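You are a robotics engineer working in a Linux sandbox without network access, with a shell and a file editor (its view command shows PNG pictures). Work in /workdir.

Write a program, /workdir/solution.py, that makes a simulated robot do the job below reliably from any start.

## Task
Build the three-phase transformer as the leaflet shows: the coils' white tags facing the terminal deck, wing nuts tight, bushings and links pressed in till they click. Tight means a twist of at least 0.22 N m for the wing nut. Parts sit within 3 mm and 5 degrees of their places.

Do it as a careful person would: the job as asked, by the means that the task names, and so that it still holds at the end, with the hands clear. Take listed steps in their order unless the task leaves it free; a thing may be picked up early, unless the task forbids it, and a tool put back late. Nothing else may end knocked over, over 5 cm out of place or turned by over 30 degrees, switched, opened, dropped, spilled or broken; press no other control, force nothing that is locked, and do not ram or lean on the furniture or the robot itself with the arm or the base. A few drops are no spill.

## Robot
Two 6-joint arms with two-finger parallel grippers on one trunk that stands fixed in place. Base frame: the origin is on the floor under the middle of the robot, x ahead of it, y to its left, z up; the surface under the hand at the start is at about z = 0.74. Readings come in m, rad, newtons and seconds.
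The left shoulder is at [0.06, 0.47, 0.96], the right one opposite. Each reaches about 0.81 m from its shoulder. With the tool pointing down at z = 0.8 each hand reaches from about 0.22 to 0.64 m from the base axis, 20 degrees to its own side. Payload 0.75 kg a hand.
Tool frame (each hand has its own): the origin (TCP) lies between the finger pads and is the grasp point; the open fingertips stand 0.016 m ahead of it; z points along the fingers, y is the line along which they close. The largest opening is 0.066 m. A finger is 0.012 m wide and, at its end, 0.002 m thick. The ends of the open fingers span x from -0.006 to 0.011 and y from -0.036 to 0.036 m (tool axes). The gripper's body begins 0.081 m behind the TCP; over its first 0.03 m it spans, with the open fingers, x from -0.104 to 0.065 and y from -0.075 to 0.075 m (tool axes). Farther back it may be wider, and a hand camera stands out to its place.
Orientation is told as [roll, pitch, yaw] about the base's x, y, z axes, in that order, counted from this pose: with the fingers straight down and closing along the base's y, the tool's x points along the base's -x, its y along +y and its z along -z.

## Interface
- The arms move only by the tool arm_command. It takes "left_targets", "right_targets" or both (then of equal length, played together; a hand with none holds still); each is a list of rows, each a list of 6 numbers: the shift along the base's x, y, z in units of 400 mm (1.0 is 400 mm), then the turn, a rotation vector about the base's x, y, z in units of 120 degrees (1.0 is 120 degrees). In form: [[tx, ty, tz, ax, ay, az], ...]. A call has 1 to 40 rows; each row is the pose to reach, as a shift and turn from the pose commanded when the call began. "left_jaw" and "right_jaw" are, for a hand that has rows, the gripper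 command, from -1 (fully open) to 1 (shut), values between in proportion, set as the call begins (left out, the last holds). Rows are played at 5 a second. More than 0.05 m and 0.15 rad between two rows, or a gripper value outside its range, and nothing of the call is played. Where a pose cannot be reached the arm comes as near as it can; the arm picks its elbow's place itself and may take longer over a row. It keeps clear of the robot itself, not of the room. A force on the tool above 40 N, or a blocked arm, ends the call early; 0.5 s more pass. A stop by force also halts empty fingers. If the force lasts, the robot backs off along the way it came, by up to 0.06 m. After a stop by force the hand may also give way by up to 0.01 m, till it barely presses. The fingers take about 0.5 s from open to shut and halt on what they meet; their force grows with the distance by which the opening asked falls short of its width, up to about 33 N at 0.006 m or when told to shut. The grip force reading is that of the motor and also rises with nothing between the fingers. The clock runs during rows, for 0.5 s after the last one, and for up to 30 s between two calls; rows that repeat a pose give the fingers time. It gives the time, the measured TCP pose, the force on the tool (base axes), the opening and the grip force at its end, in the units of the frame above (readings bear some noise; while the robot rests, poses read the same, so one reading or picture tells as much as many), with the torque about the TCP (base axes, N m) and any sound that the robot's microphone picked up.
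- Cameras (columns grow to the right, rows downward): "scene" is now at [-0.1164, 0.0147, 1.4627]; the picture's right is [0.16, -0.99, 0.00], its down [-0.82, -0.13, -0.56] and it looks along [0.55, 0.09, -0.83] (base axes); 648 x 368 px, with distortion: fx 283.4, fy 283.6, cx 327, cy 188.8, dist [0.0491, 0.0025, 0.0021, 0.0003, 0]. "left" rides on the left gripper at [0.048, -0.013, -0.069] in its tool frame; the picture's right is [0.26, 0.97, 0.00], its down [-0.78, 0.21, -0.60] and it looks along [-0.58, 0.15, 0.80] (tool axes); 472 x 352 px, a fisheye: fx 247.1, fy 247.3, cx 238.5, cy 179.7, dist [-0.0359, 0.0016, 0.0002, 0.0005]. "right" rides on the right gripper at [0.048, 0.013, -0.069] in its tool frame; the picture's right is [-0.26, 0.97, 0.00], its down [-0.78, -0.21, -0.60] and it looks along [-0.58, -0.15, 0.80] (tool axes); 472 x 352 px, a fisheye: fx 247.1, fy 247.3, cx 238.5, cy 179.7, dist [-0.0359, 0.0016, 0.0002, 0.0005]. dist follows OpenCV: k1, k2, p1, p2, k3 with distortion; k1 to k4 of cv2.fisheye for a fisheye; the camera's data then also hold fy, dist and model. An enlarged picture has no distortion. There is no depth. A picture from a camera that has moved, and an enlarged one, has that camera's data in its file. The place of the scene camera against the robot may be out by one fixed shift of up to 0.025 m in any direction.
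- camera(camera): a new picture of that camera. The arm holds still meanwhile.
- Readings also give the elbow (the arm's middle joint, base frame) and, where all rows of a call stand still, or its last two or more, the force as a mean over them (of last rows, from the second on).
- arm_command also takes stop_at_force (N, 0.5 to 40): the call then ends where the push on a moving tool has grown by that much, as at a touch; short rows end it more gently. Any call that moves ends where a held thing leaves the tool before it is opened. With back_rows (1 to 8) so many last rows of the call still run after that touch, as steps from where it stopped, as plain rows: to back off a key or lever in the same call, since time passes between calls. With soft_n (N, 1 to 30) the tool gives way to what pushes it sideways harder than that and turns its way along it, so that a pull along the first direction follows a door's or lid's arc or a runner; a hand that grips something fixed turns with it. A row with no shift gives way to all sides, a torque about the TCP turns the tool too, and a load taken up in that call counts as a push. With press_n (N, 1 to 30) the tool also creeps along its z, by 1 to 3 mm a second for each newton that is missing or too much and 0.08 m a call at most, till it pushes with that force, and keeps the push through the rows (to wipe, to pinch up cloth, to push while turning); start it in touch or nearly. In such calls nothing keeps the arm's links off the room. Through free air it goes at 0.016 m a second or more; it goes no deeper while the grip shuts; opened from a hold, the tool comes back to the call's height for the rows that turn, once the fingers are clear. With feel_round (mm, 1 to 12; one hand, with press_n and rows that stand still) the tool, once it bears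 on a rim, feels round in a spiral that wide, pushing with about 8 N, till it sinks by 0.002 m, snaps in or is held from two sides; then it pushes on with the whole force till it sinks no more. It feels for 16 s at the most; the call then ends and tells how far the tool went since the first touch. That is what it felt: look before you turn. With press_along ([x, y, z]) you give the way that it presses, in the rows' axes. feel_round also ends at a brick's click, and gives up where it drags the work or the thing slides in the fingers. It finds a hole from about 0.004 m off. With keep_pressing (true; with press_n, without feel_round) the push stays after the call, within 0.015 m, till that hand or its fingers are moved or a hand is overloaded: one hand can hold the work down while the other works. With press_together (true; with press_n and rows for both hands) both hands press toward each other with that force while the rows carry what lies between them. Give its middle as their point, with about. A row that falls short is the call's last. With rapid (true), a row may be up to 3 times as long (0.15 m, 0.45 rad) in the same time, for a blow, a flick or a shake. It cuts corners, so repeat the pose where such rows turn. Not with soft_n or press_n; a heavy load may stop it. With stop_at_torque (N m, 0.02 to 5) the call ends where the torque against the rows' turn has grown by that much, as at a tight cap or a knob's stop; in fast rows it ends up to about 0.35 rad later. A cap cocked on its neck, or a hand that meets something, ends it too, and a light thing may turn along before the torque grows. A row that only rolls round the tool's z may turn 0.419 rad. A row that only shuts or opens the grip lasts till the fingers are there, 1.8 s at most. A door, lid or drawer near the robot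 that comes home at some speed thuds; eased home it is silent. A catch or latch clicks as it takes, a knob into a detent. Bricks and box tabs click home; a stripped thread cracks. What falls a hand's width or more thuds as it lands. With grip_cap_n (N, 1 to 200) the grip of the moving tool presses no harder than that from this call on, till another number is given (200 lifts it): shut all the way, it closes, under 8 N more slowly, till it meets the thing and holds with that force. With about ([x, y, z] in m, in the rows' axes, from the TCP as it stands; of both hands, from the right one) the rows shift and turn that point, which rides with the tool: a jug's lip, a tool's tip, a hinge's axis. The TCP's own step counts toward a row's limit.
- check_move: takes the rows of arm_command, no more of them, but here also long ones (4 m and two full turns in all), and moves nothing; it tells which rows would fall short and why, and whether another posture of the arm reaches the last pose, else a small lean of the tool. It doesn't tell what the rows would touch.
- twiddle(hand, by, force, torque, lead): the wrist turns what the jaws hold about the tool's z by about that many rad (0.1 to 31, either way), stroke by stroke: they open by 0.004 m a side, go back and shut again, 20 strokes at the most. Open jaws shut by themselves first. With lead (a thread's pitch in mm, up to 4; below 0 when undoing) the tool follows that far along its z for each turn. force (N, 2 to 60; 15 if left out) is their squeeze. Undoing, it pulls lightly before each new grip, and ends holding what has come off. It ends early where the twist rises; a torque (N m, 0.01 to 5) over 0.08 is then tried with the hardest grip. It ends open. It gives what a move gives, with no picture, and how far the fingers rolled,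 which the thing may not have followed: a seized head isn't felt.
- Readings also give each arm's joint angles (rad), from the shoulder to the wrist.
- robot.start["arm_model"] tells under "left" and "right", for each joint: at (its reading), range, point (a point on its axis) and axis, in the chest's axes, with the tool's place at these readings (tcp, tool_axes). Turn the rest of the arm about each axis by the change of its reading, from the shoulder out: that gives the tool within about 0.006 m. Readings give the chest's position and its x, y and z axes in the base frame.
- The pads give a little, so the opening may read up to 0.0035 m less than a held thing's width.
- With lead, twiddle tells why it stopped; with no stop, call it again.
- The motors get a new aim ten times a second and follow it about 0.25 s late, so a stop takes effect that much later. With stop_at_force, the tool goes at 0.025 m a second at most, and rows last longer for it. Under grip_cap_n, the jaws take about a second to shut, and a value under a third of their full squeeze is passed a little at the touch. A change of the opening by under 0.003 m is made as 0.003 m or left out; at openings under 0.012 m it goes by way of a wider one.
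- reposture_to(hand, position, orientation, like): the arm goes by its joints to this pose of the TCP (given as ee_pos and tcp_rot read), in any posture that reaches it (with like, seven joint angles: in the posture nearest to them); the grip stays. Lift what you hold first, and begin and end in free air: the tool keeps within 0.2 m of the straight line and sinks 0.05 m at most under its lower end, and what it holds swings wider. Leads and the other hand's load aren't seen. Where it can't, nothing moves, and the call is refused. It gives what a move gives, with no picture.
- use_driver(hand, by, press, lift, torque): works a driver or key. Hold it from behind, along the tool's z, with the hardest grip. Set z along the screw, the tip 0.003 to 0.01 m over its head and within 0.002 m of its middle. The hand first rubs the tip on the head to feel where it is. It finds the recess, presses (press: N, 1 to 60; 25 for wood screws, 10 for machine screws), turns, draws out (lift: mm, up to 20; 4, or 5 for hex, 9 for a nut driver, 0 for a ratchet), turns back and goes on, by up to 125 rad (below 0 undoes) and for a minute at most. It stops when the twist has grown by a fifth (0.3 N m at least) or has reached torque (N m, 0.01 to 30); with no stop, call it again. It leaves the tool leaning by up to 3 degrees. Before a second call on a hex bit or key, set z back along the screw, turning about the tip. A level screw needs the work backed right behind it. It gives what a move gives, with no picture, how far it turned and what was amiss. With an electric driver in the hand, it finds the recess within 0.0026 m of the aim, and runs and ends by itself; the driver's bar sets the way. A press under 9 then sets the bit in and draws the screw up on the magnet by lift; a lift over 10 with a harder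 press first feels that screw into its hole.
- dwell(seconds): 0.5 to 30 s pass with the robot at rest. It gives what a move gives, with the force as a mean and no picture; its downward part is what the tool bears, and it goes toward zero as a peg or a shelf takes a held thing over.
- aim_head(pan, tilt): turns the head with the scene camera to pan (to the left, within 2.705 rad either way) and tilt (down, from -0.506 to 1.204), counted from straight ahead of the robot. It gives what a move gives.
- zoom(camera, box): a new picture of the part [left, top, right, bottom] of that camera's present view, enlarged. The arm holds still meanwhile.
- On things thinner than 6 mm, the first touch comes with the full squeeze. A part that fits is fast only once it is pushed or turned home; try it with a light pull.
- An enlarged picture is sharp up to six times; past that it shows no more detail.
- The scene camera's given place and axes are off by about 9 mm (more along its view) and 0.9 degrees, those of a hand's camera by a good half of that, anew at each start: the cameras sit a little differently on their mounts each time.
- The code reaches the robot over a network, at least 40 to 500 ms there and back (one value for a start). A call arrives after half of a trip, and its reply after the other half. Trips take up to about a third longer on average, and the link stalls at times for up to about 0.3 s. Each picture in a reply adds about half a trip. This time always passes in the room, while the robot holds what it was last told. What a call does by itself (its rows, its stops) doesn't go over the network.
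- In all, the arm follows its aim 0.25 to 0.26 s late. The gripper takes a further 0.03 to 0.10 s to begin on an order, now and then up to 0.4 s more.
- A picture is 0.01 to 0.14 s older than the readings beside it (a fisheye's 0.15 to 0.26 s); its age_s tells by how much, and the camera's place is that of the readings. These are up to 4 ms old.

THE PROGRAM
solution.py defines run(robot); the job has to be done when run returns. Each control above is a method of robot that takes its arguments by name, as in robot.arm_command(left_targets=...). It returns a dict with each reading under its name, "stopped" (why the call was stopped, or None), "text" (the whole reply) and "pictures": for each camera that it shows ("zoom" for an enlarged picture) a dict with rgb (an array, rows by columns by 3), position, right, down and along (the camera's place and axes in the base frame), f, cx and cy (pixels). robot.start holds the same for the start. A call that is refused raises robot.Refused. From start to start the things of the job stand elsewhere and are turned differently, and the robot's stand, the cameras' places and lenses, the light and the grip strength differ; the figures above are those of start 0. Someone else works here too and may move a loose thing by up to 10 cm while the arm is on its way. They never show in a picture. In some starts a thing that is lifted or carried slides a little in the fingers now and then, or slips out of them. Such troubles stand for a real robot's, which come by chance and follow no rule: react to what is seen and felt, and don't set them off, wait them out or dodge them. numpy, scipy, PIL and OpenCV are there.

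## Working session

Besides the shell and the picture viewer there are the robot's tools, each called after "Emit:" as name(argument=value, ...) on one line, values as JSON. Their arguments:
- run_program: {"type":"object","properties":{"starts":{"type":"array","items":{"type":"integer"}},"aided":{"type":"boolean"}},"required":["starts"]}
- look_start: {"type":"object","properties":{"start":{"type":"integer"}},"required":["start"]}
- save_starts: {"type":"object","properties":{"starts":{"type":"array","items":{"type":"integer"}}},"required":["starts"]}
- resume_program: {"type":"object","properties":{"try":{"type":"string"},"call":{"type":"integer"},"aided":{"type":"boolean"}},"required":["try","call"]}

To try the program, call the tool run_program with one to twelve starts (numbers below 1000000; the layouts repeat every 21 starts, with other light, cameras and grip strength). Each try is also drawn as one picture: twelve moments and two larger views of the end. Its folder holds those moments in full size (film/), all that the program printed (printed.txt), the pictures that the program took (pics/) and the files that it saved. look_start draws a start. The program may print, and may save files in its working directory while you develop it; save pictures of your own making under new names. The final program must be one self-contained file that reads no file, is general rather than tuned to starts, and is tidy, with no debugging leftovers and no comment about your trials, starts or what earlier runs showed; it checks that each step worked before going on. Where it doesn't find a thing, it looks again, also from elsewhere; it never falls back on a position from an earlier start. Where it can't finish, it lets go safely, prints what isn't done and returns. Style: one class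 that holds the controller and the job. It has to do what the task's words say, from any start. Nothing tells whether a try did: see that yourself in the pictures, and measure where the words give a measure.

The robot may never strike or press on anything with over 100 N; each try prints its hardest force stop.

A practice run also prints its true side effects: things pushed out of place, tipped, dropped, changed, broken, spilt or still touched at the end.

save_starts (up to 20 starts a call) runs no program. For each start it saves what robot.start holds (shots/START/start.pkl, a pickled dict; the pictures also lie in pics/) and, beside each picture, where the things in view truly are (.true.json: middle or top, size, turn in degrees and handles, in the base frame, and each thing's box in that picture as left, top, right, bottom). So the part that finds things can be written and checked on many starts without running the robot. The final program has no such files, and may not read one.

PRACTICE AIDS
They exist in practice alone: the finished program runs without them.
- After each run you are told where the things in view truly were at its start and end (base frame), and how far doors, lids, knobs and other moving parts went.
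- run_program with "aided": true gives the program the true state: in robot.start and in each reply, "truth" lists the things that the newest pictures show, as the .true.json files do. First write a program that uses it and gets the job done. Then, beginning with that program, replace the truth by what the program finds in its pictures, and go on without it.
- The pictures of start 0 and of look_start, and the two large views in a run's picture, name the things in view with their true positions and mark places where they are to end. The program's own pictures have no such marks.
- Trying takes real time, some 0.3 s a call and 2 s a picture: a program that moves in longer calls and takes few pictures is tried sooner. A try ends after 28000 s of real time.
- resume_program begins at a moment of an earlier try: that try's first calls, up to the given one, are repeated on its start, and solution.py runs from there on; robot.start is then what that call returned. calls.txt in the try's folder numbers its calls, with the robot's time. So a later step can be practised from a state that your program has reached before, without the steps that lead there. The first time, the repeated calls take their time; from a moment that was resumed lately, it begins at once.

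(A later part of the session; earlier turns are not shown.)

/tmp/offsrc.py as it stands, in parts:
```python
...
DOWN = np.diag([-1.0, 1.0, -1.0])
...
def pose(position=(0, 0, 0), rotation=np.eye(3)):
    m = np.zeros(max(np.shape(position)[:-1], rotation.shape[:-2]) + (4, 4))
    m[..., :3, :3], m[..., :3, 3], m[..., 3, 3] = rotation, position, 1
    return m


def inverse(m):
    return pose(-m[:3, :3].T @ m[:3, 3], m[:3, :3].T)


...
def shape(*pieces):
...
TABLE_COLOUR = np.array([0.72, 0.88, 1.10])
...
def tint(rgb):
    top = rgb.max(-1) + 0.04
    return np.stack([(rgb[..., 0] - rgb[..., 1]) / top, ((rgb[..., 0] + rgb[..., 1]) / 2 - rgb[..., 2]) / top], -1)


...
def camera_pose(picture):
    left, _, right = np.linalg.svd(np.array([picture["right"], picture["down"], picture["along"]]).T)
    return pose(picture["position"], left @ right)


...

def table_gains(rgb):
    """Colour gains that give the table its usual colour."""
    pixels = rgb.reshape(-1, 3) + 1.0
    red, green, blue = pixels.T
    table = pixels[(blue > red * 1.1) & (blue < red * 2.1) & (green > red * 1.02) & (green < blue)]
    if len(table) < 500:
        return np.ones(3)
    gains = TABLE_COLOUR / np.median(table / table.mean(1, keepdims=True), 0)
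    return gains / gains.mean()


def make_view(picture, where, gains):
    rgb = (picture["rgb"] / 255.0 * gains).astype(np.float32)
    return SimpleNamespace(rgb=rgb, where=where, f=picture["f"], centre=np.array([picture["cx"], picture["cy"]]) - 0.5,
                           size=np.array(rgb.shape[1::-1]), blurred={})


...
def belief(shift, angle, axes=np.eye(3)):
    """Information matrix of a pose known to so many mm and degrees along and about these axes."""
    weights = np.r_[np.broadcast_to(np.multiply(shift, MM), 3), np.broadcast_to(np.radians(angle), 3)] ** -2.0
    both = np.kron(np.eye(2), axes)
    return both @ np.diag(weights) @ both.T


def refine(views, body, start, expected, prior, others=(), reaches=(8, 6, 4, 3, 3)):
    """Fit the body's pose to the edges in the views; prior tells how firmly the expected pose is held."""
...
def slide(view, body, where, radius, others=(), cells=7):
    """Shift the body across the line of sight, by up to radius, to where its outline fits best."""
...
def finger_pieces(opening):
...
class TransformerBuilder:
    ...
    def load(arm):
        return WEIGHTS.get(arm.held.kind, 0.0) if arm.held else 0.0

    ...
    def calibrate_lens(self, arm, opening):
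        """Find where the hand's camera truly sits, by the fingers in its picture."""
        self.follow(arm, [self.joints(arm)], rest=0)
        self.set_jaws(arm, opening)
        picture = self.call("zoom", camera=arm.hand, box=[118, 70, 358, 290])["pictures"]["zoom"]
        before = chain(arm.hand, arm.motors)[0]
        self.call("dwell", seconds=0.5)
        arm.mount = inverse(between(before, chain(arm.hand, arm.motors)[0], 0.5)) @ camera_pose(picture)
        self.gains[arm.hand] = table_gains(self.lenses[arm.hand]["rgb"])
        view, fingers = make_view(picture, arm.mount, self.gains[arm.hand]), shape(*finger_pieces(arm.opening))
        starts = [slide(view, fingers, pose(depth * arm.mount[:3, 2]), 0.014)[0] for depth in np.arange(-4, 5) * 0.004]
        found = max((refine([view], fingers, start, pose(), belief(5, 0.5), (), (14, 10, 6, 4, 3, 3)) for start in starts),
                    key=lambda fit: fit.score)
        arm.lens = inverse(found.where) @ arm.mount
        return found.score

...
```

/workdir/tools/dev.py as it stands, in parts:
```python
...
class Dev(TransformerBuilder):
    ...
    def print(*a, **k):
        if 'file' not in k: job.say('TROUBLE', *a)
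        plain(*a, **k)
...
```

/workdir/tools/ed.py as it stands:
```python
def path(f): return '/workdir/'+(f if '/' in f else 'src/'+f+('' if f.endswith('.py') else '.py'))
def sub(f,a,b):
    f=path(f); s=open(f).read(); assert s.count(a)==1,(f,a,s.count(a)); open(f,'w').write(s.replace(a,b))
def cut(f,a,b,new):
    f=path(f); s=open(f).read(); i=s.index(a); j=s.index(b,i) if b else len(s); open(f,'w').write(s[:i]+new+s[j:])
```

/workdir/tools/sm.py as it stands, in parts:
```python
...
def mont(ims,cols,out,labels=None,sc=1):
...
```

```bash
cd /workdir && cat src/planning.py
```

```text
    # ------------------------------------------------------------ planning

    def open_seats(self, kinds=KIT):
        return [place for place in self.seats if place.kind in kinds and not any(p.seat is place for p in self.parts)]

    def station(self, kind, where, rise=LIFT, copies=None, release=None):
        """What every grip of each arm costs with such a part at this pose and raised by so much; reach alone, as yet."""
        tools = where @ (KIT[kind].copies if copies is None else copies)[:, None] @ grips_of(kind).tools
        costs = np.array([awkwardness(hand, tools) + awkwardness(hand, pose(rise * Z) @ tools) for hand in SIDE]) / 2
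        burdens = np.array([burden(arm, kind, tools) for arm in self.arms])
        costs += 0.3 * burdens if release or rise < HOVER else np.where(burdens < LIFTABLE, burdens, np.inf)
        costs = np.where(tools[..., 2, 2] < -0.2, costs + (release.cost if release else 0), np.inf)
        return SimpleNamespace(where=where, rise=rise, release=release, tools=tools, costs=costs, least=costs.min(1),
                               checked=set())

    def seat_stations(self, place):
        return [self.station(place.kind, pose(way.gap * Z) @ self.base @ way.where, place.rise + HOVER - way.gap,
                             place.copies, way) for way in place.releases]

    def threaded(self, part):
        """Whether the part is on its limb, stud or pin already, and turned about right."""
        if part.perch is None:
            return False
        error = inverse(self.base @ part.perch.where) @ part.where
        return error[2, 3] < part.perch.mouth - 0.002 and (part.kind not in COILS or error[0, 0] > 0.85)

    def lift_for(self, part):
        """How far the part has to rise before it can be moved on."""
        if part.perch is None:
            return LIFT
        return max((self.base @ part.perch.where - part.where)[2, 3] + part.perch.rise, 0) + HOVER

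    def crowding(self, arm, things, tool, width, rise=LIFT):
        """The cost of how near the hand comes to things as it closes in, lets go or lifts there."""
        least = 0.007
        stops = [(tool @ pose(-back * Z), min(width + 0.008, WIDEST)) for back in (0, 0.02, STAND_OFF)]
        stops += [(pose(height * Z) @ tool, width) for height in np.linspace(0, rise, int(rise / 0.025) + 2)[1:]]
        for stop, opening in stops:
            least, above = self.room(arm, solve_arm(arm.hand, stop), opening, things, least)
            if least < 0 or above < -0.0005 or np.isinf(awkwardness(arm.hand, stop, 0.05)):
                return np.inf
        return 2.5 * (1 - least / 0.007) ** 2

    def cheapest(self, part, ways):
        """The first move of the cheapest of these chains of stations, or None."""
        grips, things = grips_of(part.kind), self.things(part)
        extra = grips.costs + self.doubts[part.kind]
        while True:
            legs = [[a.least + b.least + extra for a, b in zip(way, way[1:])] for way in ways]
            totals = [sum(leg.min() + RELAY_COST for leg in way) for way in legs]
            ways = [way for way, total in zip(ways, totals) if total < np.inf]
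            if not ways:
                return None
            legs = [leg for leg, total in zip(legs, totals) if total < np.inf]
            best = int(np.argmin([total for total in totals if total < np.inf]))
            chosen, settled = [], True
            for i, leg in enumerate(legs[best]):
                side, grip = np.unravel_index(np.argmin(leg), leg.shape)
                for place in ways[best][i:i + 2]:
                    copy = np.argmin(place.costs[side, :, grip])
                    arm, tool, width = self.arms[side], place.tools[copy, grip], grips.widths[grip]
                    chosen.append((arm, tool, grip))
                    if (side, copy, grip) not in place.checked:
                        place.checked.add((side, copy, grip))
                        place.costs[side, copy, grip] += self.crowding(arm, things, tool, width, place.rise)
                        place.least[side, grip], settled = place.costs[side, :, grip].min(), False
            if settled:
                (arm, take, grip), end = chosen[0], ways[best][1]
                return SimpleNamespace(cost=min(totals), part=part, arm=arm, take=take, put=chosen[1][1], grip=grip,
                                       width=grips.widths[grip], aside=0.0, end=end.where, release=end.release, stroke=None)

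    def table_room(self, part, ends, things):
        """How far the part would lie from these things and from the table's edge, at each of many poses."""
        free = self.top.copy()
        for body, where in things:
            cv2.fillConvexPoly(free, cv2.convexHull(cells_of(apply(where, body.corners))[:, ::-1]), 0)
        cells = cells_of(skin_of(part.kind, 0.012) @ np.swapaxes(ends[..., :3, :3], -1, -2) + ends[..., None, :3, 3])
        return cv2.distanceTransform(free, cv2.DIST_L2, 3)[cells[..., 0], cells[..., 1]].min(-1) * CELL

    def landings(self, part, lie, yaws, effort=lambda ends: 0.0):
        """Some poses, unlike each other, in which the part has room to lie this way on the table, and their costs."""
        grid = np.array(list(product(np.arange(0.28, 0.57, 0.02), np.arange(-0.56, 0.57, 0.02), yaws)))
        centred = pose(-apply(lie, SHAPES[part.kind].middle) * [1, 1, 0]) @ grounded(part.kind, lie)
        ends = pose(grid * [1, 1, 0], spin(2, grid[:, 2])) @ centred
        room = self.table_room(part, ends, self.things(part) + self.reserved)
        costs = 25 * np.maximum(0.07 - room, 0) + np.abs(grid[:, :2] - (0.4, 0)).sum(1) + effort(ends)
        costs[(room < 0.012) | (np.linalg.norm(grid[:, :2] - middle_of(part)[:2], axis=1) < 0.04)] = np.inf
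        found = []
        while len(found) < min(6 * len(yaws), 72) and costs.min() < np.inf:
            best = np.argmin(costs)
            found.append((costs[best], ends[best]))
            apart = grid - grid[best]
            costs[(np.linalg.norm(apart[:, :2], axis=1) < 0.1) & (np.abs(wrap(apart[:, 2])) < 0.4)] = np.inf
        return found

    def plan(self, part, goals):
        """How to bring the part to one of these stations or, by way of the table, nearer; None if there is no way."""
        start = self.station(part.kind, part.where, 0.001 if self.threaded(part) else self.lift_for(part))
        direct = self.cheapest(part, [(start, goal) for goal in goals])
        if self.threaded(part) or direct and direct.cost < 2 * RELAY_COST:
            return direct
        relays, upended = [], part.kind in COILS and part.where[2, 2] < -0.5
        for up in [-X] if upended else KIT[part.kind].ups:
            if upended or up[2] > 0.9 or ((part.where @ KIT[part.kind].copies)[:, 2, :3] @ up).max() > 0.9:
                yaws = np.arange(0, 2 * np.pi / (len(KIT[part.kind].copies) if up[2] > 0.9 else 1) - 0.01, np.pi / 6)
                relays += [self.station(part.kind, end) for _, end in self.landings(part, resting(part.kind, up, Z, 0.0), yaws)]
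        if upended:
            return self.cheapest(part, list(product([start], relays)))
        return self.cheapest(part, [(start, goal) for goal in goals] + list(product([start], relays, goals)))

    def rough_offers(self, arm, part, by_wall, towed=False):
        """Many tool poses of any slant that pinch the part, or a hollow part's wall: cost, pose and width of each.

        A part that is only to be towed may be pinched far from its middle.
        """
        top, count, tools = apply(part.where, SHAPES[part.kind].corners)[:, 2].max(), 40000, np.zeros((0, 4, 4))
        for _ in range(25):
            yaw, roll, tilt = self.random.uniform((-np.pi, -0.6, -1.3), (np.pi, 0.6, 1.3), (count, 3)).T
            axes = spin(2, yaw) @ spin(0, roll) @ spin(1, tilt) @ DOWN
            pads = middle_of(part) + self.random.uniform(-0.012, 0.012, (count, 3))
            pads += part.where[:3, 2] * self.random.uniform(-0.024, 0.024, (count, 1)) * towed
            pads += axes[:, :, 1] * self.random.choice((-1, 1), (count, 1)) * by_wall * WALLS.get(part.kind, 0)
            pads[:, 2] = self.random.uniform(max(top - 0.02, TABLE + 0.003), top, count)
            drawn = pose(pads - axes @ (0.0025, 0, 0.01), axes)
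            tools = np.concatenate([tools, drawn[np.isfinite(awkwardness(arm.hand, drawn))]])
            if len(tools) > 6000:
                break
        offers = []
        for batch in np.split(tools, np.arange(500, len(tools), 500)):
            batch, widths, costs = rough_pinches(batch, part, 0.014 if by_wall else 1, 0.3 if towed else WEIGHTS.get(part.kind, 0.5))
            costs += (awkwardness(arm.hand, batch) + awkwardness(arm.hand, pose(LIFT * Z) @ batch)) / 2 + by_wall
            loads = burden(arm, part.kind, batch) * (not towed)
            costs += np.where(loads < (1 if part.kind == "yoke" else 2.5), 0.5 * loads, np.inf)
            offers += [offer for offer in zip(costs, batch, widths) if offer[0] < np.inf]
        return sorted(offers, key=lambda offer: offer[0])

    def rough_grip(self, part, things):
        """The best grip that can take the part from among these things, or None; closing may drag the part aside."""
        best, itself = SimpleNamespace(cost=np.inf), [(SHAPES[part.kind], part.where)]
        for by_wall, arm in product((False, True)[:1 + open_topped(part)], self.arms):
            offers = self.rough_offers(arm, part, by_wall) if best.cost > 3 * by_wall else []
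            for (cost, tool, width), aside in product(offers, ASIDES):
                cost, tool, span = cost + 60 * abs(aside), tool @ pose(aside * Y), width + 2 * abs(aside)
                if cost >= best.cost or span > 0.0595:
                    continue
                touch = -min(self.room(arm, solve_arm(arm.hand, tool), min(span + 0.008, WIDEST), itself, 0.001))
                if touch < (0.0035 if by_wall else 0.0005):
                    cost += 500 * max(touch, 0) + self.crowding(arm, things, tool, span)
                    if cost < best.cost:
                        best = SimpleNamespace(cost=cost, part=part, arm=arm, take=tool, grip=None, width=width,
                                               aside=aside, release=None, stroke=None)
        return best if best.cost < np.inf else None

    def choose_spot(self, move, lie):
        """Complete a move that ends on the table, with the part lying this way; None if there is no room.

        Where the shoulder cannot raise the part, the move is kept short and left to the other joints.
        """
        part, arm, things = move.part, move.arm, self.things(move.part)
        hold = inverse(part.where) @ move.take @ pose(-move.aside * Y)
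        shoulder = solve_arm(arm.hand, move.take)[1] if burden(arm, part.kind, move.take) >= 1 else -np.inf

        def effort(ends):
            puts = ends @ hold
            costs = (awkwardness(arm.hand, puts) + awkwardness(arm.hand, pose(LIFT * Z) @ puts)) / 2
            costs += burden(arm, part.kind, puts) + 10 * np.abs(ends - part.where)[:, 1, 3] * np.isfinite(shoulder)
            return np.where(solve_arm(arm.hand, puts)[:, 1] > shoulder, costs, np.inf)

        goals = np.min([goal.least for goal in self.seat_stations(self.open_seats([part.kind])[0])], 0)
        offers, least = [], np.inf
        for cost, end in self.landings(part, lie, np.arange(24) * np.pi / 12, effort):
            onward = self.station(part.kind, end).least
            offers.append((cost + min((onward + goals).min(), 2 * RELAY_COST + onward.min(), 4 * RELAY_COST), end))
        for cost, end in sorted(offers, key=lambda offer: offer[0]):
            if cost < least:
                cost += self.crowding(arm, things, pose(0.001 * Z) @ end @ hold, move.width)
                if cost < least:
                    least, move.end, move.put = cost, end, end @ hold
        return move if least < np.inf else None

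    def pressing_offers(self, arm, part):
        """Many tool poses that set both fingertips on the part's flat top: cost, pose and opening of each."""
        body, middle, count = SHAPES[part.kind], middle_of(part), 60000
        corners = apply(part.where, body.corners)
        spots = self.random.uniform(corners.min(0), corners.max(0), (count, 3))
        spots[:, 2] = corners[:, 2].max()
        yaw, tilt, openings = self.random.uniform((-np.pi, -1.2, 0.004), (np.pi, 1.2, 0.045), (count, 3)).T
        axes = aimed(yaw, tilt)
        edges = np.where(tilt[:, None] > 0, (0.0075, 0, 0.016), (-0.0025, 0, 0.016))
        tools = pose(spots + 0.002 * Z - np.einsum("nij,nj->ni", axes, edges), axes)
        costs = awkwardness(arm.hand, tools) + 40 * np.linalg.norm((spots - middle)[:, :2], axis=1) - 15 * openings
        costs += 8 * np.maximum(np.abs(tilt) - 0.7, 0) + 2
        good, margin = np.nonzero(np.isfinite(costs))[0], 0.007 if part.kind == "yoke" else 0.003
        for side, probe in product((-0.5, 0.5), (X, -X, Y, -Y)):
            tips = spots[good] + side * openings[good, None] * axes[good, :, 1] + margin * probe - 0.0015 * Z
            good = good[hidden(middle + 5 * Z, tips, body, part.where, 0.0)]
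        return zip(costs[good], tools[good], openings[good])

    @staticmethod
    def hooking_offers(arm, part):
        """Tool poses that put the fingertips into an upright coil: cost, pose and opening of each; an inner one may topple."""
        if part.kind == "ring" or not open_topped(part):
            return []
        hooks, turns = hooks_of(part.kind), np.arange(72) * np.pi / 36
        tools = pose(middle_of(part) - SHAPES[part.kind].middle[2] * Z, spin(2, turns))[:, None] @ hooks.tools
        costs = awkwardness(arm.hand, tools) + hooks.costs + 3 * (part.kind == "inner")
        return zip(costs.ravel(), tools.reshape(-1, 4, 4), np.tile(hooks.widths, len(turns)))

    def towing_offers(self, arm, part):
        """Tool poses that grip a coil in any way, or the yoke anywhere along its length: cost, pose and width of each."""
        if part.kind != "yoke" or abs(part.where[2, 2]) < 0.9:
            return self.rough_offers(arm, part, False, True) if part.kind in COILS + ("inner",) else []
        grips, along = grips_of("yoke"), np.arange(-6, 7) * 0.012
        tools = (resting("yoke", Z, middle_of(part), heading_of(part.where))
                 @ pose(np.outer(along, X))[:, None] @ grips.tools)
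        costs = awkwardness(arm.hand, tools) + 12 * np.abs(along)[:, None] + 3 * np.maximum(0.6 + tools[..., 2, 2], 0)
        return zip(costs.ravel(), tools.reshape(-1, 4, 4), np.tile(grips.widths, len(along)))

    def remoteness(self, part, things):
        """For shifts of the part on a centimetre grid: how much sliding is then left before it lies handy."""
        shifts = np.stack(np.meshgrid(SLIDE_GRID, SLIDE_GRID, [0.0], indexing="ij"), -1)[:, :, 0]
        fixed, room = (self.table_room(part, pose(shifts) @ part.where, these) for these in (things, self.things(part)))
        reach = np.min([np.linalg.norm((middle_of(part) + shifts - SHOULDER[hand])[..., :2], axis=-1) for hand in SIDE], 0)
        toll = np.where(fixed > 0, np.where(room > 0.004, 0.01, 0.025), 1.0)
        left = 6 * np.maximum(reach - (0.47 if part.kind == "yoke" else 0.55), 0) + 4 * np.maximum(0.03 - room, 0) + toll
        for _ in SLIDE_GRID:
            left = np.minimum(left, cv2.erode(left, cv2.getStructuringElement(cv2.MORPH_CROSS, (3, 3))) + toll)
        return left

    def plan_slide(self, part, things):
        """The best way to slide the part between these things toward a handier place, or None."""
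        strokes = spin(2, np.arange(24) * np.pi / 12)[:, None, :, 0] * np.arange(16)[:, None] * 0.01
        room = self.table_room(part, pose(strokes) @ part.where, things)
        cells = ((strokes[..., :2] - SLIDE_GRID[0]) / 0.01).round().astype(int)
        left = self.remoteness(part, self.standing(part))[cells[..., 0], cells[..., 1]]
        moves, itself = [], [(SHAPES[part.kind], part.where)]
        for way, source in (("tow", self.towing_offers), ("hook", self.hooking_offers), ("press", self.pressing_offers)):
            offers = sorted(((*offer, arm) for arm in self.arms for offer in source(arm, part) if offer[0] < np.inf),
                            key=lambda offer: offer[0])
            enough = len(moves) + 12
            for cost, tool, opening, arm in offers[:600]:
                wide = opening + 0.008 * (way == "tow")
                cost += self.crowding(arm, things, tool, max(wide - 0.008, 0))
                if np.isinf(cost) or self.room(arm, solve_arm(arm.hand, tool), wide, itself, 0.001)[0] < 0:
                    continue
                fine = (room >= min(room[0, 0], 0.006)) & np.isfinite(awkwardness(arm.hand, pose(strokes) @ tool))
                fine[:, 9:] &= way != "press"
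                while True:
                    gains = (left[0, 0] - left) * np.logical_and.accumulate(fine, 1)
                    heading, last = np.unravel_index(np.argmax(gains), gains.shape)
                    clear = [self.room(arm, q, wide, things, 0.002)[0] > 0
                             for q in solve_arm(arm.hand, pose(strokes[heading, 1:last + 1]) @ tool)]
                    if all(clear):
                        break
                    fine[heading, 1 + clear.index(False)] = False
                moves.append(SimpleNamespace(cost=cost + 3.5 - 12 * gains.max(), gain=gains.max(), part=part, arm=arm,
                                             take=tool, grip=None, width=opening, release=None, way=way,
                                             stroke=strokes[heading, last]))
                if len(moves) == enough:
                    break
        return min((move for move in moves if move.gain > 0.015), key=lambda move: move.cost, default=None)

    def standing(self, part):
        """The things that are not to be moved out of this part's way."""
        movable = [p.where for p in self.loose() if p.kind != "rest" and p.perch is None]
        return [thing for thing in self.things(part) if not any(thing[1] is where for where in movable)]

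    def free_up(self, part, things):
        """The best move that lifts or slides the part from among these things to a roomier place, or None."""
        lift = self.rough_grip(part, things)
        lies = [part.where]
        if part.kind == "yoke" and abs(part.where[2, 2]) < 0.7:
            lies = [part.where @ pose(rotation=spin(0, angle)) for angle in (0.9, -0.9)]
        lift = lift and next(filter(None, (self.choose_spot(lift, lie) for lie in lies)), None)
        heavy = lift and (abs(part.where[2, 2]) > 0.9 if part.kind == "yoke"
                          else burden(lift.arm, part.kind, lift.take) > LIFTABLE)
        if part.perch or lift and lift.cost < 3 and not heavy:
            return lift
        if heavy:
            lift.cost += 1
        slid = self.plan_slide(part, things)
        move = slid if slid and (not lift or slid.cost < lift.cost or heavy) else lift
        if (not move or move.cost > 3.5) and self.behind_base(part) and any(p is not part for p in self.loose("bushing")):
            return self.plan_rake(part, things, list(product(self.arms, RAKE_HOLDS))) or move
        return move

    def plan_shift(self, part, depth=2):
        """A move that takes the part to a roomy place, or else one that clears a part out of its way; or None."""
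        move = self.free_up(part, self.things(part))
        wanted = None if move and move.cost < 3.5 or depth == 0 else self.free_up(part, self.standing(part))
        if not wanted or move and move.cost < wanted.cost + 0.7:
            return move
        shifts = [pose()] if wanted.stroke is None else pose(np.linspace(0, wanted.stroke, 12))
        others = [p for p in self.loose() if p is not part and p.kind != "rest" and p.perch is None]
        for shift, other in product(shifts, others):
            thing, tools = [(SHAPES[other.kind], other.where)], shift @ wanted.take @ pose(np.outer((0, -STAND_OFF), Z))
            if (any(self.room(wanted.arm, q, wanted.width + 0.008, thing, 0.004)[0] < 0.003
                    for q in solve_arm(wanted.arm.hand, tools))
                    or wanted.stroke is not None and self.table_room(part, shift @ part.where, thing) < 0.008):
                self.reserved = [(SHAPES[part.kind], ahead @ part.where) for ahead in shifts]
                clearing, self.reserved = self.plan_shift(other, depth - 1), []
                return clearing or move
        return move

    def level_parts(self):
        for part in self.loose():
            part.where = part.where if part.perch else settled(part.kind, part.where)

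    def next_move(self, place):
        """The best move toward filling this seat, or None."""
        self.level_parts()
        parts = self.perched(place) or self.loose(place.kind)
        moves = [move for move in (self.plan(part, self.seat_stations(place)) for part in parts) if move]
        moves = moves or [move for move in (self.plan_shift(part) for part in parts if not self.threaded(part)) if move]
        return min(moves, key=lambda move: move.cost, default=None)

    def hemmed_in(self, part):
        """Whether the parts that go onto the base before this one would make it hard to take."""
        order = [place.kind for place in self.seats]
        coming = [(SHAPES[place.kind], self.base @ place.where) for place in self.seats[:order.index(part.kind)]]
        if np.linalg.norm(middle_of(part) - self.base[:3, 3]) > 0.2:
            return False
        later = self.rough_grip(part, self.fixtures + [(BASE, self.base)] + coming)
        return later is None or later.cost > 3
```

```bash
cd /workdir && cat tools/s10.py tools/s7.py tools/s12.py tools/lv.py tools/off.py tools/ed.py | cut -c1-200
```

```text
from off import *
import glob,json
from PIL import Image
L=pickle.load(open('/workdir/runs/038_start56/log.pkl','rb'))
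d='/workdir/runs/038_start56/pics/'
def pic(n):
    j=json.load(open(d+n+'.json')); j['rgb']=np.array(Image.open(d+n+'.png').convert('RGB')); return j
st=pic('000_left'); g=table_gains(st['rgb']); print('gains',g,'clipped',(st['rgb']>=254).mean((0,1)))
for n,c in (('010_zoom',8),('015_zoom',12),('019_zoom',16)):
    p=pic(n); r=L[c]['reply']; tool=pose(r['left_ee_pos'],Rotation.from_euler('xyz',r['left_tcp_rot']).as_matrix()@DOWN); mount=inverse(tool)@camera_pose(p)
    for gg in (g,np.ones(3)):
        view,fingers=make_view(p,mount,gg),shape(*finger_pieces(r['left_width']))
        starts=[slide(view,fingers,pose(depth*mount[:3,2]),0.014)[0] for depth in np.arange(-4,5)*0.004]
        f=max((refine([view],fingers,s,pose(),belief(5,0.5),(),(14,10,6,4,3,3)) for s in starts),key=lambda f:f.score)
        print(n,round(f.score,2),f.count,(f.where[:3,3]*1000).round(1),'finger tint',tint(view.rgb[250,400]),view.rgb[250,400])
# gains and clipping over all runs
rows=[]
for dd in sorted(glob.glob('/workdir/runs/0[23]*_start*/')):
    k=int(dd.split('start')[-1][:-1])
    if k in [r[0] for r in rows] or not os.path.exists(dd+'pics/000_left.png'): continue
    row=[k]
    for cam in ('left','right','scene'):
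        a=np.array(Image.open(dd+f'pics/000_{cam}.png').convert('RGB')); row+=[table_gains(a).round(2),round((a[...,2]>=254).mean(),2)]
    rows.append(row)
for r in sorted(rows,key=lambda r:-max(r[2],r[4],r[6]))[:12]: print(*r)
from lv import *
for d in sys.argv[1:]:
    d=f'/workdir/runs/{d}/'; V=pickle.load(open(d+'views.pkl','rb'))
    i=next(i for i in range(len(V)-7) if all(v['camera']=='scene' for v in V[i:i+8]) and (i+8==len(V) or V[i+8]['camera']!='scene')); views=[view_of(r) for r in V[i:i+8]]
    n=min(int(f.split('_')[-1][:-4]) for f in glob.glob(d+'ckpt_*')); s=at(d.split('/')[-2],n); old=s.parts; s.parts=[]; s.top=table_top(views); s.phantoms=[]
    _seek=seek; log=[]
    def seek2(*a):
        r=_seek(*a); log.extend((f.kind,round(f.merit,2)) for f in r); return r
    s.gather.__func__.__globals__['seek']=seek2; s.gather(views); s.gather.__func__.__globals__['seek']=_seek
    far=[(p.kind,(middle_of(p)*1000).round()) for p in s.parts if min([np.linalg.norm(middle_of(p)-middle_of(o)) for o in old if o.kind==p.kind]+[1])>0.008]
    print(d.split('/')[-2],'missing',[k for k in KIT if s.missing(k)],'new',far,'weak',[e for e in log if e[1]<0.66],flush=True)
from lv import *
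d='/workdir/runs/038_start95/'; V=pickle.load(open(d+'views.pkl','rb'))
views=[view_of(r) for r in V[18:26]]; print([v['camera'] for v in V[17:27]])
s=at('038_start95',58); top=s.top; s.parts=[p for p in s.parts if p.kind!='yoke']
others=[(b,w,0.001) for b,w in s.things()[len(s.fixtures):]]+[(*f,0.0) for f in s.fixtures]
for rank,(place,view) in enumerate(blots(views,'yoke',top,others)[:13]):
    f=match(view,'yoke',place,[Z],others,0.04); g=match(view,'yoke',middle_of(f),[Z],others,0.04); h=match(view,'yoke',middle_of(g),[Z],others,0.012)
    print(rank,(place*1000).round(),*[f'{(middle_of(x)*1000).round()[:2]} {np.degrees(heading_of(x.where)):.0f} {x.merit:.2f} {x.score:.2f} {x.count} |' for x in (f,g,h)])
col,src=table_map(views,0.012,others); light=col.max(-1); bare=bare_table(col,src)
alike=likeness(tint(col),PAINTS.index('grey'))*(src>=0)*top
shade=light/(cv2.blur(bare*light,(61,61))/(cv2.blur(bare,(61,61))+1e-4)+1e-4)
g=lambda a:np.ascontiguousarray(np.repeat((np.clip(a,0,1)*255).astype(np.uint8)[...,None],3,-1))
c=np.ascontiguousarray((np.clip(col*1.6,0,1)*255).astype(np.uint8)); cv2.drawContours(c,cv2.findContours(top,cv2.RETR_EXTERNAL,cv2.CHAIN_APPROX_SIMPLE)[0],-1,(255,0,0),1)
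mont([c,g(bare),g(alike),g(alike*np.clip((1.1-shade)*5,0,1))],2,'../v/t0.png',['col','bare','grey','grey*shade'],0.85)
i,j=cells_of(np.array([0.318,-0.285,0])); print(col[i,j],tint(col[i,j]),shade[i,j],col[i+25,j],tint(col[i+25,j]))
"""logged views: for r,v in views_of(run_glob, kind)"""
from off import *
import glob
def view_of(r):
    rgb=cv2.imdecode(r['rgb'],1); return SimpleNamespace(rgb=(rgb/255).astype(np.float32),where=r['where'],f=r['f'],centre=r['centre'],size=np.array(rgb.shape[1::-1]),blurred={})
def others_of(r,kind,near):
    P=r['parts']; me=min((p for p in P if p['kind']==kind),key=lambda p:np.linalg.norm(p['where'][:3,3]-near[:3,3]),default=None)
    return me,[(BASE,r['base'],0.001)]+[(SHAPES[p['kind']],p['where'],0.001) for p in P if p is not me]+[(fingers_shape(round(o/MM)),t,0.001) for o,t in zip(r['openings'],r['tools'])]
def views_of(pat,kinds):
    for d in sorted(glob.glob(f'/workdir/runs/{pat}/views.pkl')):
        for i,r in enumerate(pickle.load(open(d,'rb'))):
            if r['fits'] and r['fits'][0][0] in kinds and len({f[0] for f in r['fits']})==1: yield d.split('/')[-2],i,r
"""offline planner harness: s=offline(k) gives a builder with the surveyed layout k"""
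import os,sys,subprocess,pickle,time
src=''
for f in 'head kin shapes vision models consts grips finding control survey planning handling raking mounting job'.split():
    if os.path.exists(f'/workdir/src/{f}.py'): src+=open(f'/workdir/src/{f}.py').read()+'\n\n'
open('/tmp/offsrc.py','w').write(src); exec(compile(src,'/tmp/offsrc.py','exec'))
from sm import mont
np.set_printoptions(suppress=True,linewidth=170,precision=3)
def offline(k):
    st=pickle.load(open(f'/workdir/shots/{k}/start.pkl','rb')); s=TransformerBuilder(SimpleNamespace(start=st,Refused=KeyError))
    s.base,P,s.top=pickle.load(open(f'/workdir/v/lay{k}.pkl','rb')); s.fixtures=[PLATFORM,(LEAFLET,s.base)]
    s.parts=[SimpleNamespace(kind=p.kind,where=resting(p.kind,KIT[p.kind].ups[0],middle_of(p),np.arctan2(p.where[1,0],p.where[0,0])),seat=None,perch=None) for p in P]
    return s
def desc(T): return f'h{np.degrees(np.arctan2(T[1,2],T[0,2])):.0f}t{np.degrees(np.arccos(-T[2,2])):.0f}'+('F' if T[2,0]>0 else '')
def at(run,call):
    """state of a run at a call (from the last checkpoint, log and views)"""
    import glob; d=f'/workdir/runs/{run}/'; n=max(k for k in (int(f.split('_')[-1][:-4]) for f in glob.glob(d+'ckpt_*')) if k<=call)
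    s=TransformerBuilder.__new__(TransformerBuilder); vars(s).update(pickle.load(open(d+f'ckpt_{n}.pkl','rb'))); s.reserved=[]
    if n<call:
        L=pickle.load(open(d+'log.pkl','rb')); V=[v for v in pickle.load(open(d+'views.pkl','rb')) if v['n']<=call][-1]
        s.take_readings([e['reply'] for e in L[:call] if 'left_ee_pos' in e['reply']][-1])
        for a,h in zip(s.arms,V['held']):
            if h: a.held=min(s.loose(h[0]),key=lambda p:np.linalg.norm(p.where[:3,3]-s.tool(a)[:3,3])); a.grip=h[1]
    return s
def path(f): return '/workdir/'+(f if '/' in f else 'src/'+f+('' if f.endswith('.py') else '.py'))
def sub(f,a,b):
    f=path(f); s=open(f).read(); assert s.count(a)==1,(f,a,s.count(a)); open(f,'w').write(s.replace(a,b))
def cut(f,a,b,new):
    f=path(f); s=open(f).read(); i=s.index(a); j=s.index(b,i) if b else len(s); open(f,'w').write(s[:i]+new+s[j:])
```

```bash
cd /workdir && cp -r src src_ctx16 && cd tools && cat > s13.py <<'E'
from off import *
from PIL import Image
d='/workdir/runs/038_start56/pics/'
ims=[np.array(Image.open(d+n+'.png').convert('RGB')) for n in ('000_left','000_right','000_scene','010_zoom')]
mont(ims,2,'../v/t0.png',['l','r','s','z'],0.8)
E
python s13.py; ls ../runs/038_start56/pics | head -40; cat sm.py | head -30
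```

```text
000_left.json
000_left.png
000_right.json
000_right.png
000_scene.json
000_scene.png
006_scene.json
006_scene.png
007_zoom.json
007_zoom.png
010_zoom.json
010_zoom.png
015_zoom.json
015_zoom.png
019_zoom.json
019_zoom.png
import pickle,cv2,numpy as np
def mont(ims,cols,out,labels=None,sc=1):
    ims=[np.ascontiguousarray(i[:,:,::-1]) for i in ims]
    if sc!=1: ims=[cv2.resize(i,None,fx=sc,fy=sc,interpolation=cv2.INTER_AREA if sc<1 else cv2.INTER_CUBIC) for i in ims]
    h=max(i.shape[0] for i in ims); w=max(i.shape[1] for i in ims); rows=(len(ims)+cols-1)//cols
    M=np.zeros((rows*h,cols*w,3),np.uint8)
    for k,i in enumerate(ims):
        if labels: cv2.putText(i,str(labels[k]),(3,12),0,0.45,(0,255,255),1)
        M[k//cols*h:k//cols*h+i.shape[0],k%cols*w:k%cols*w+i.shape[1]]=i
    cv2.imwrite(out,M)
```

View /workdir/v/t0.png

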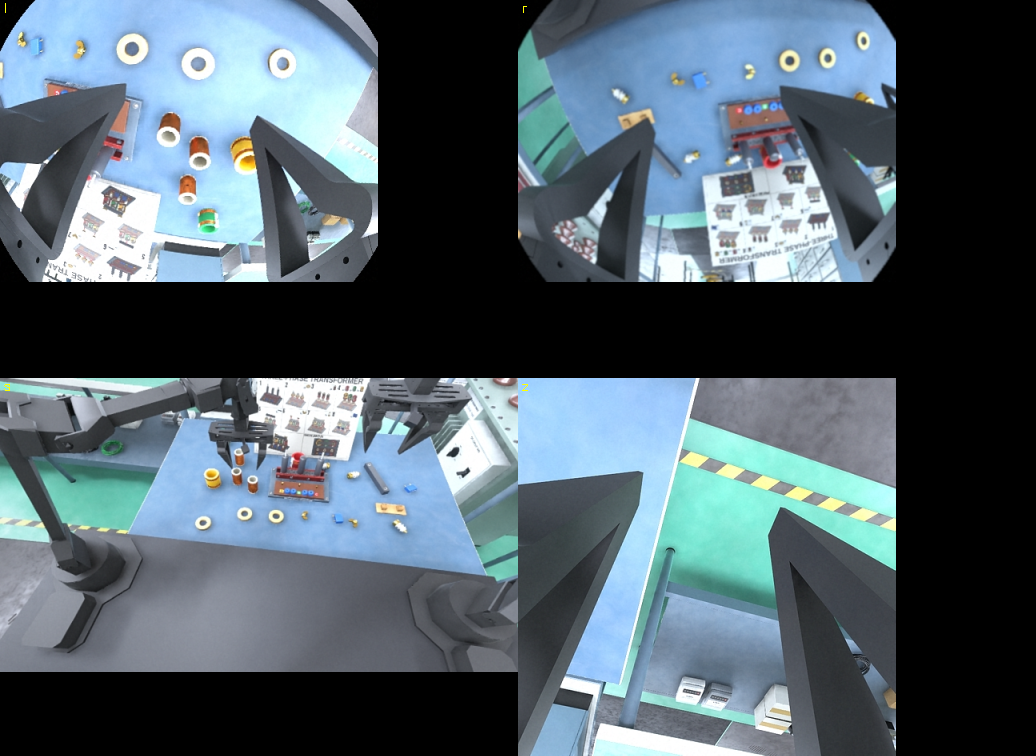

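```bash
cd /workdir/tools && cat > s14.py <<'E'
from off import *
import glob
from PIL import Image
def g2(rgb):
    pixels = rgb.reshape(-1, 3) + 1.0
    red, green, blue = pixels.T
    table = pixels[(blue > red * 1.1) & (blue < red * 2.1) & (green > red * 1.02) & (green < blue) & (blue < 250)]
    table = table[table[:,2] > 0.6*np.percentile(table[:,2],90)]
    gains = TABLE_COLOUR / np.median(table / table.mean(1, keepdims=True), 0)
    return gains / gains.mean(), len(table), np.median(table[:,2])
seen=set(); rows=[]
for dd in sorted(glob.glob('/workdir/runs/0[123]*_start*/')):
    k=int(dd.split('start')[-1][:-1])
    if k in seen or not os.path.exists(dd+'pics/000_left.png'): continue
    seen.add(k)
    for cam in ('left','right'):
        a=np.array(Image.open(dd+f'pics/000_{cam}.png').convert('RGB')); o=table_gains(a); n,c,l=g2(a)
        rows.append((np.abs(o-n).max(),k,cam,o.round(2),n.round(2),c,l,round((a[...,2]>=254).mean(),2)))
rows.sort(key=lambda r:-r[0])
for r in rows[:14]: print(*r[1:])
print(len(rows),np.median([r[0] for r in rows]),np.std([r[4] for r in rows],0),np.mean([r[4] for r in rows],0), np.min([r[4] for r in rows],0), np.max([r[4] for r in rows],0))
print(sorted(int(r[6]) for r in rows))
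E
python s14.py
```

```text
56 right [0.99 0.98 1.03] [1.07 0.97 0.95] 80278 203.0 0.06
56 left [0.95 0.97 1.08] [1.   0.99 1.02] 24401 230.0 0.36
12 right [1.04 0.98 0.99] [1.06 0.98 0.96] 80546 144.0 0.02
74 left [1.02 0.99 1.  ] [1.03 0.98 0.99] 69609 226.0 0.07
82 left [1.02 0.99 0.99] [1.03 0.99 0.98] 81496 178.0 0.03
9 left [1.03 0.99 0.98] [1.03 0.99 0.98] 75606 159.0 0.0
18 right [1.01 1.   0.98] [1.02 1.   0.98] 68381 128.0 0.03
1 left [1.01 0.99 1.  ] [1.01 0.99 1.  ] 73739 192.0 0.0
40 right [1.02 0.98 1.  ] [1.03 0.98 0.99] 75980 173.0 0.0
17 left [1.   0.98 1.02] [1.01 0.98 1.02] 72244 155.0 0.0
8 left [0.96 0.99 1.05] [0.96 0.99 1.04] 39279 203.0 0.02
39 right [0.99 0.98 1.03] [0.99 0.98 1.03] 55709 233.0 0.11
27 right [1.   0.98 1.02] [1.01 0.98 1.02] 59761 191.0 0.06
74 right [1.01 0.99 1.01] [1.01 0.99 1.  ] 72260 198.0 0.0
76 0.0009303388920100519 [0.04  0.008 0.04 ] [0.969 0.985 1.046] [0.87 0.97 0.95] [1.07 1.   1.14]
[90, 104, 105, 108, 109, 116, 119, 128, 128, 128, 129, 139, 141, 141, 144, 148, 149, 150, 150, 152, 153, 153, 155, 157, 158, 158, 158, 158, 159, 159, 159, 160, 160, 163, 163, 164, 164, 166, 167, 168, 171, 173, 173, 174, 177, 177, 178, 178, 180, 181, 182, 184, 186, 186, 187, 188, 189, 189, 191, 192, 193, 198, 200, 203, 203, 203, 205, 209, 210, 214, 225, 226, 227, 230, 233, 234]
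```

```bash
cd /workdir/tools && cat >> s14.py <<'E'
seen=set(); rows=[]
for dd in sorted(glob.glob('/workdir/runs/0[123]*_start*/')):
    k=int(dd.split('start')[-1][:-1])
    if k in seen or not os.path.exists(dd+'pics/000_left.png'): continue
    seen.add(k)
    for cam in ('left','right'):
        a=np.array(Image.open(dd+f'pics/000_{cam}.png').convert('RGB')); n,c,l=g2(a)
        f=(a[130:150,60:100] if cam=='left' else a[130:150,372:412]).reshape(-1,3).mean(0)
        rows.append((l,k,cam,f.round(),n.round(2),tint(f/255*n).round(2)))
rows.sort(key=lambda r:-r[0])
for r in rows[:14]+rows[30:36]+rows[-5:]: print(*r)
T=np.array([r[5] for r in rows]); print(T.mean(0),T.std(0))
E
python s14.py | tail -26
```

```text
234.0 39 left [89. 86. 90.] [0.96 0.98 1.06] [ 0.01 -0.11]
233.0 39 right [ 97. 106. 116.] [0.99 0.98 1.03] [-0.06 -0.15]
230.0 56 left [74. 80. 90.] [1.   0.99 1.02] [-0.06 -0.15]
227.0 1 right [105.  99. 110.] [0.98 0.99 1.03] [ 0.03 -0.11]
226.0 74 left [47. 50. 55.] [1.03 0.98 0.99] [-0.02 -0.08]
225.0 60 left [85. 82. 86.] [1.   0.98 1.02] [ 0.04 -0.06]
214.0 10 left [145. 133. 143.] [0.99 0.99 1.02] [ 0.08 -0.05]
210.0 6 right [72. 71. 73.] [0.96 0.99 1.06] [-0.01 -0.08]
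209.0 9 right [74. 75. 82.] [1.01 0.99 1.  ] [ 0.   -0.08]
205.0 25 left [171. 181. 193.] [0.95 0.99 1.06] [-0.08 -0.16]
203.0 8 left [64. 66. 68.] [0.96 0.99 1.04] [-0.04 -0.09]
203.0 53 left [62. 63. 65.] [0.97 0.99 1.04] [-0.02 -0.09]
203.0 56 right [55. 63. 70.] [1.07 0.97 0.95] [-0.03 -0.09]
200.0 3 left [49. 52. 53.] [0.96 0.98 1.06] [-0.05 -0.11]
177.0 16 left [73. 64. 59.] [0.88 0.98 1.14] [ 0.01 -0.05]
177.0 36 right [60. 54. 53.] [0.91 1.   1.09] [ 0.01 -0.05]
174.0 4 right [53. 54. 56.] [1.   0.98 1.02] [-0.01 -0.06]
173.0 20 left [68. 67. 67.] [0.95 0.98 1.07] [-0.01 -0.08]
173.0 40 right [65. 62. 63.] [1.03 0.98 0.99] [0.08 0.01]
171.0 27 left [68. 72. 79.] [0.97 0.99 1.04] [-0.06 -0.15]
109.0 35 right [48. 46. 45.] [0.96 1.   1.05] [ 0.01 -0.03]
108.0 103 left [103.  87.  89.] [0.93 0.97 1.1 ] [ 0.09 -0.08]
105.0 32 right [52. 53. 53.] [0.93 0.98 1.09] [-0.05 -0.12]
104.0 32 left [42. 41. 39.] [0.93 0.98 1.09] [-0.02 -0.06]
90.0 95 left [49. 47. 45.] [0.94 0.98 1.08] [-0.01 -0.06]
[-0.009 -0.078] [0.046 0.047]
```

```bash
cd /workdir/tools && cat > e_.py <<'E'
from ed import *
cut('vision','def table_gains(rgb):','def make_view(','''def gains_for(pixels, colour):
    gains = colour / np.median(pixels / pixels.mean(1, keepdims=True), 0)
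    return gains / gains.mean()


def table_gains(rgb):
    """Colour gains that give the table its usual colour, judged where it is well lit but not overexposed."""
    pixels = rgb.reshape(-1, 3) + 1.0
    red, green, blue = pixels.T
    table = pixels[(blue > red * 1.1) & (blue < red * 2.1) & (green > red * 1.02) & (green < blue) & (blue < 250)]
    if len(table) < 500:
        return np.ones(3)
    return gains_for(table[table[:, 2] > 0.6 * np.percentile(table[:, 2], 90)], TABLE_COLOUR)


def finger_gains(rgb):
    """Colour gains that take the cast off the fingers, which are the darkest thing in the picture."""
    pixels = rgb.reshape(-1, 3) + 1.0
    return gains_for(pixels[pixels.sum(1) <= np.percentile(pixels.sum(1), 25)], np.ones(3))


''')
sub('control','make_view(picture, arm.mount, self.gains[arm.hand]), shape','make_view(picture, arm.mount, finger_gains(picture["rgb"])), shape')
E
python e_.py && cat > s10.py <<'E'
from off import *
import glob,json
from PIL import Image
seen=set()
for d in sorted(glob.glob('/workdir/runs/03[2-8]_start*/'),reverse=True):
    k=int(d.split('start')[-1][:-1])
    if k in seen or not os.path.exists(d+'log.pkl'): continue
    seen.add(k); L=pickle.load(open(d+'log.pkl','rb'))
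    zs=sorted(glob.glob(d+'pics/*_zoom.png')); calls=[i for i,e in enumerate(L) if e['name']=='zoom']
    out=[]
    for z,c in list(zip(zs,calls))[1:3]:
        a=L[c].get('args') or L[c].get('arguments') or L[c].get('kw')
        if a['box']!=[118,70,358,290]: continue
        h=a['camera']; p=json.load(open(z[:-3]+'json')); p['rgb']=np.array(Image.open(z).convert('RGB')); r=L[c+1]['reply']
        tool=pose(r[h+'_ee_pos'],Rotation.from_euler('xyz',r[h+'_tcp_rot']).as_matrix()@DOWN); mount=inverse(tool)@camera_pose(p); res=[]
        for gg in (table_gains(np.array(Image.open(d+f'pics/000_{h}.png').convert('RGB'))),finger_gains(p['rgb'])):
            view,fingers=make_view(p,mount,gg),shape(*finger_pieces(r[h+'_width']))
            starts=[slide(view,fingers,pose(depth*mount[:3,2]),0.014)[0] for depth in np.arange(-4,5)*0.004]
            res.append(max((refine([view],fingers,s,pose(),belief(5,0.5),(),(14,10,6,4,3,3)) for s in starts),key=lambda f:f.score))
        out.append(f'{h[0]} {res[0].score:.2f}->{res[1].score:.2f} d{np.linalg.norm((res[0].where-res[1].where)[:3,3])*1000:.2f}')
    print(k,*out,flush=True)
E
python - <<'E'
import pickle
L=pickle.load(open('/workdir/runs/038_start56/log.pkl','rb')); print({k:(v if k!='reply' else '') for k,v in L[7].items()})
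E
timeout 500 python s10.py 2>&1 | tail -30 | cut -c1-160
```

```text
{'n': 8, 'name': 'zoom', 'args': {'camera': 'left', 'box': [118, 70, 358, 290]}, 'motors': [array([-0.46142487, -0.56683932,  1.89494329, -0.00319717,  1.82538061,
       -0.46297619]), array([-4.64828525e-01, -5.68787719e-01,  1.89466731e+00,  8.61708429e-05,
        1.82605999e+00, -4.68310932e-01])], 'reply': ''}
95 l 0.98->0.98 d0.00 r 0.87->0.91 d0.02
60 l 0.87->0.97 d0.00 r 0.95->0.95 d0.00
56 l 0.78->0.99 d0.02 l 0.73->0.94 d0.01
103 l 0.98->0.97 d0.01 r 0.90->0.94 d0.00
82 l 0.90->0.95 d0.01 r 0.95->0.95 d0.00
74 l 0.89->0.96 d0.02 r 0.88->0.89 d0.00
61 l 0.97->0.99 d0.01 r 0.94->0.95 d0.00
53 l 0.88->0.96 d0.01 r 0.97->0.97 d0.02
42 l 0.61->0.62 d0.03 l 0.95->0.95 d0.00
40 l 0.96->0.97 d0.00 r 0.92->0.93 d0.01
39 l 0.91->0.98 d0.03 r 0.91->0.93 d0.00
36 l 0.99->0.99 d0.00 r 0.96->0.97 d0.04
35 l 0.99->0.99 d0.00 r 0.90->0.90 d0.00
32 l 0.98->0.98 d0.00 r 0.96->0.96 d0.00
19 l 0.98->0.99 d0.00 r 0.96->0.97 d0.00
14 l 0.99->0.99 d0.00 r 0.92->0.92 d0.01
11 l 0.99->0.99 d0.00 r 0.94->0.95 d0.00
0 l 0.99->0.99 d0.00 r 0.94->0.94 d0.01
20 l 0.99->1.00 d0.00 r 0.91->0.93 d0.00
18 l 0.98->0.99 d0.00 r 0.92->0.94 d0.01
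17 l 0.95->0.97 d0.01 r 0.93->0.94 d0.00
16 l 0.99->0.99 d0.00 r 0.96->0.96 d0.01
15 l 0.97->0.98 d0.01 r 0.93->0.96 d0.00
25 l 0.98->0.99 d0.00 r 0.95->0.96 d0.00
21 l 0.99->0.99 d0.00 r 0.98->0.98 d0.00
13 l 0.98->0.98 d0.00 r 0.98->0.98 d0.02
12 l 0.98->0.99 d0.01 r 0.95->0.97 d0.01
10 l 0.99->1.00 d0.00 r 0.91->0.92 d0.00
```

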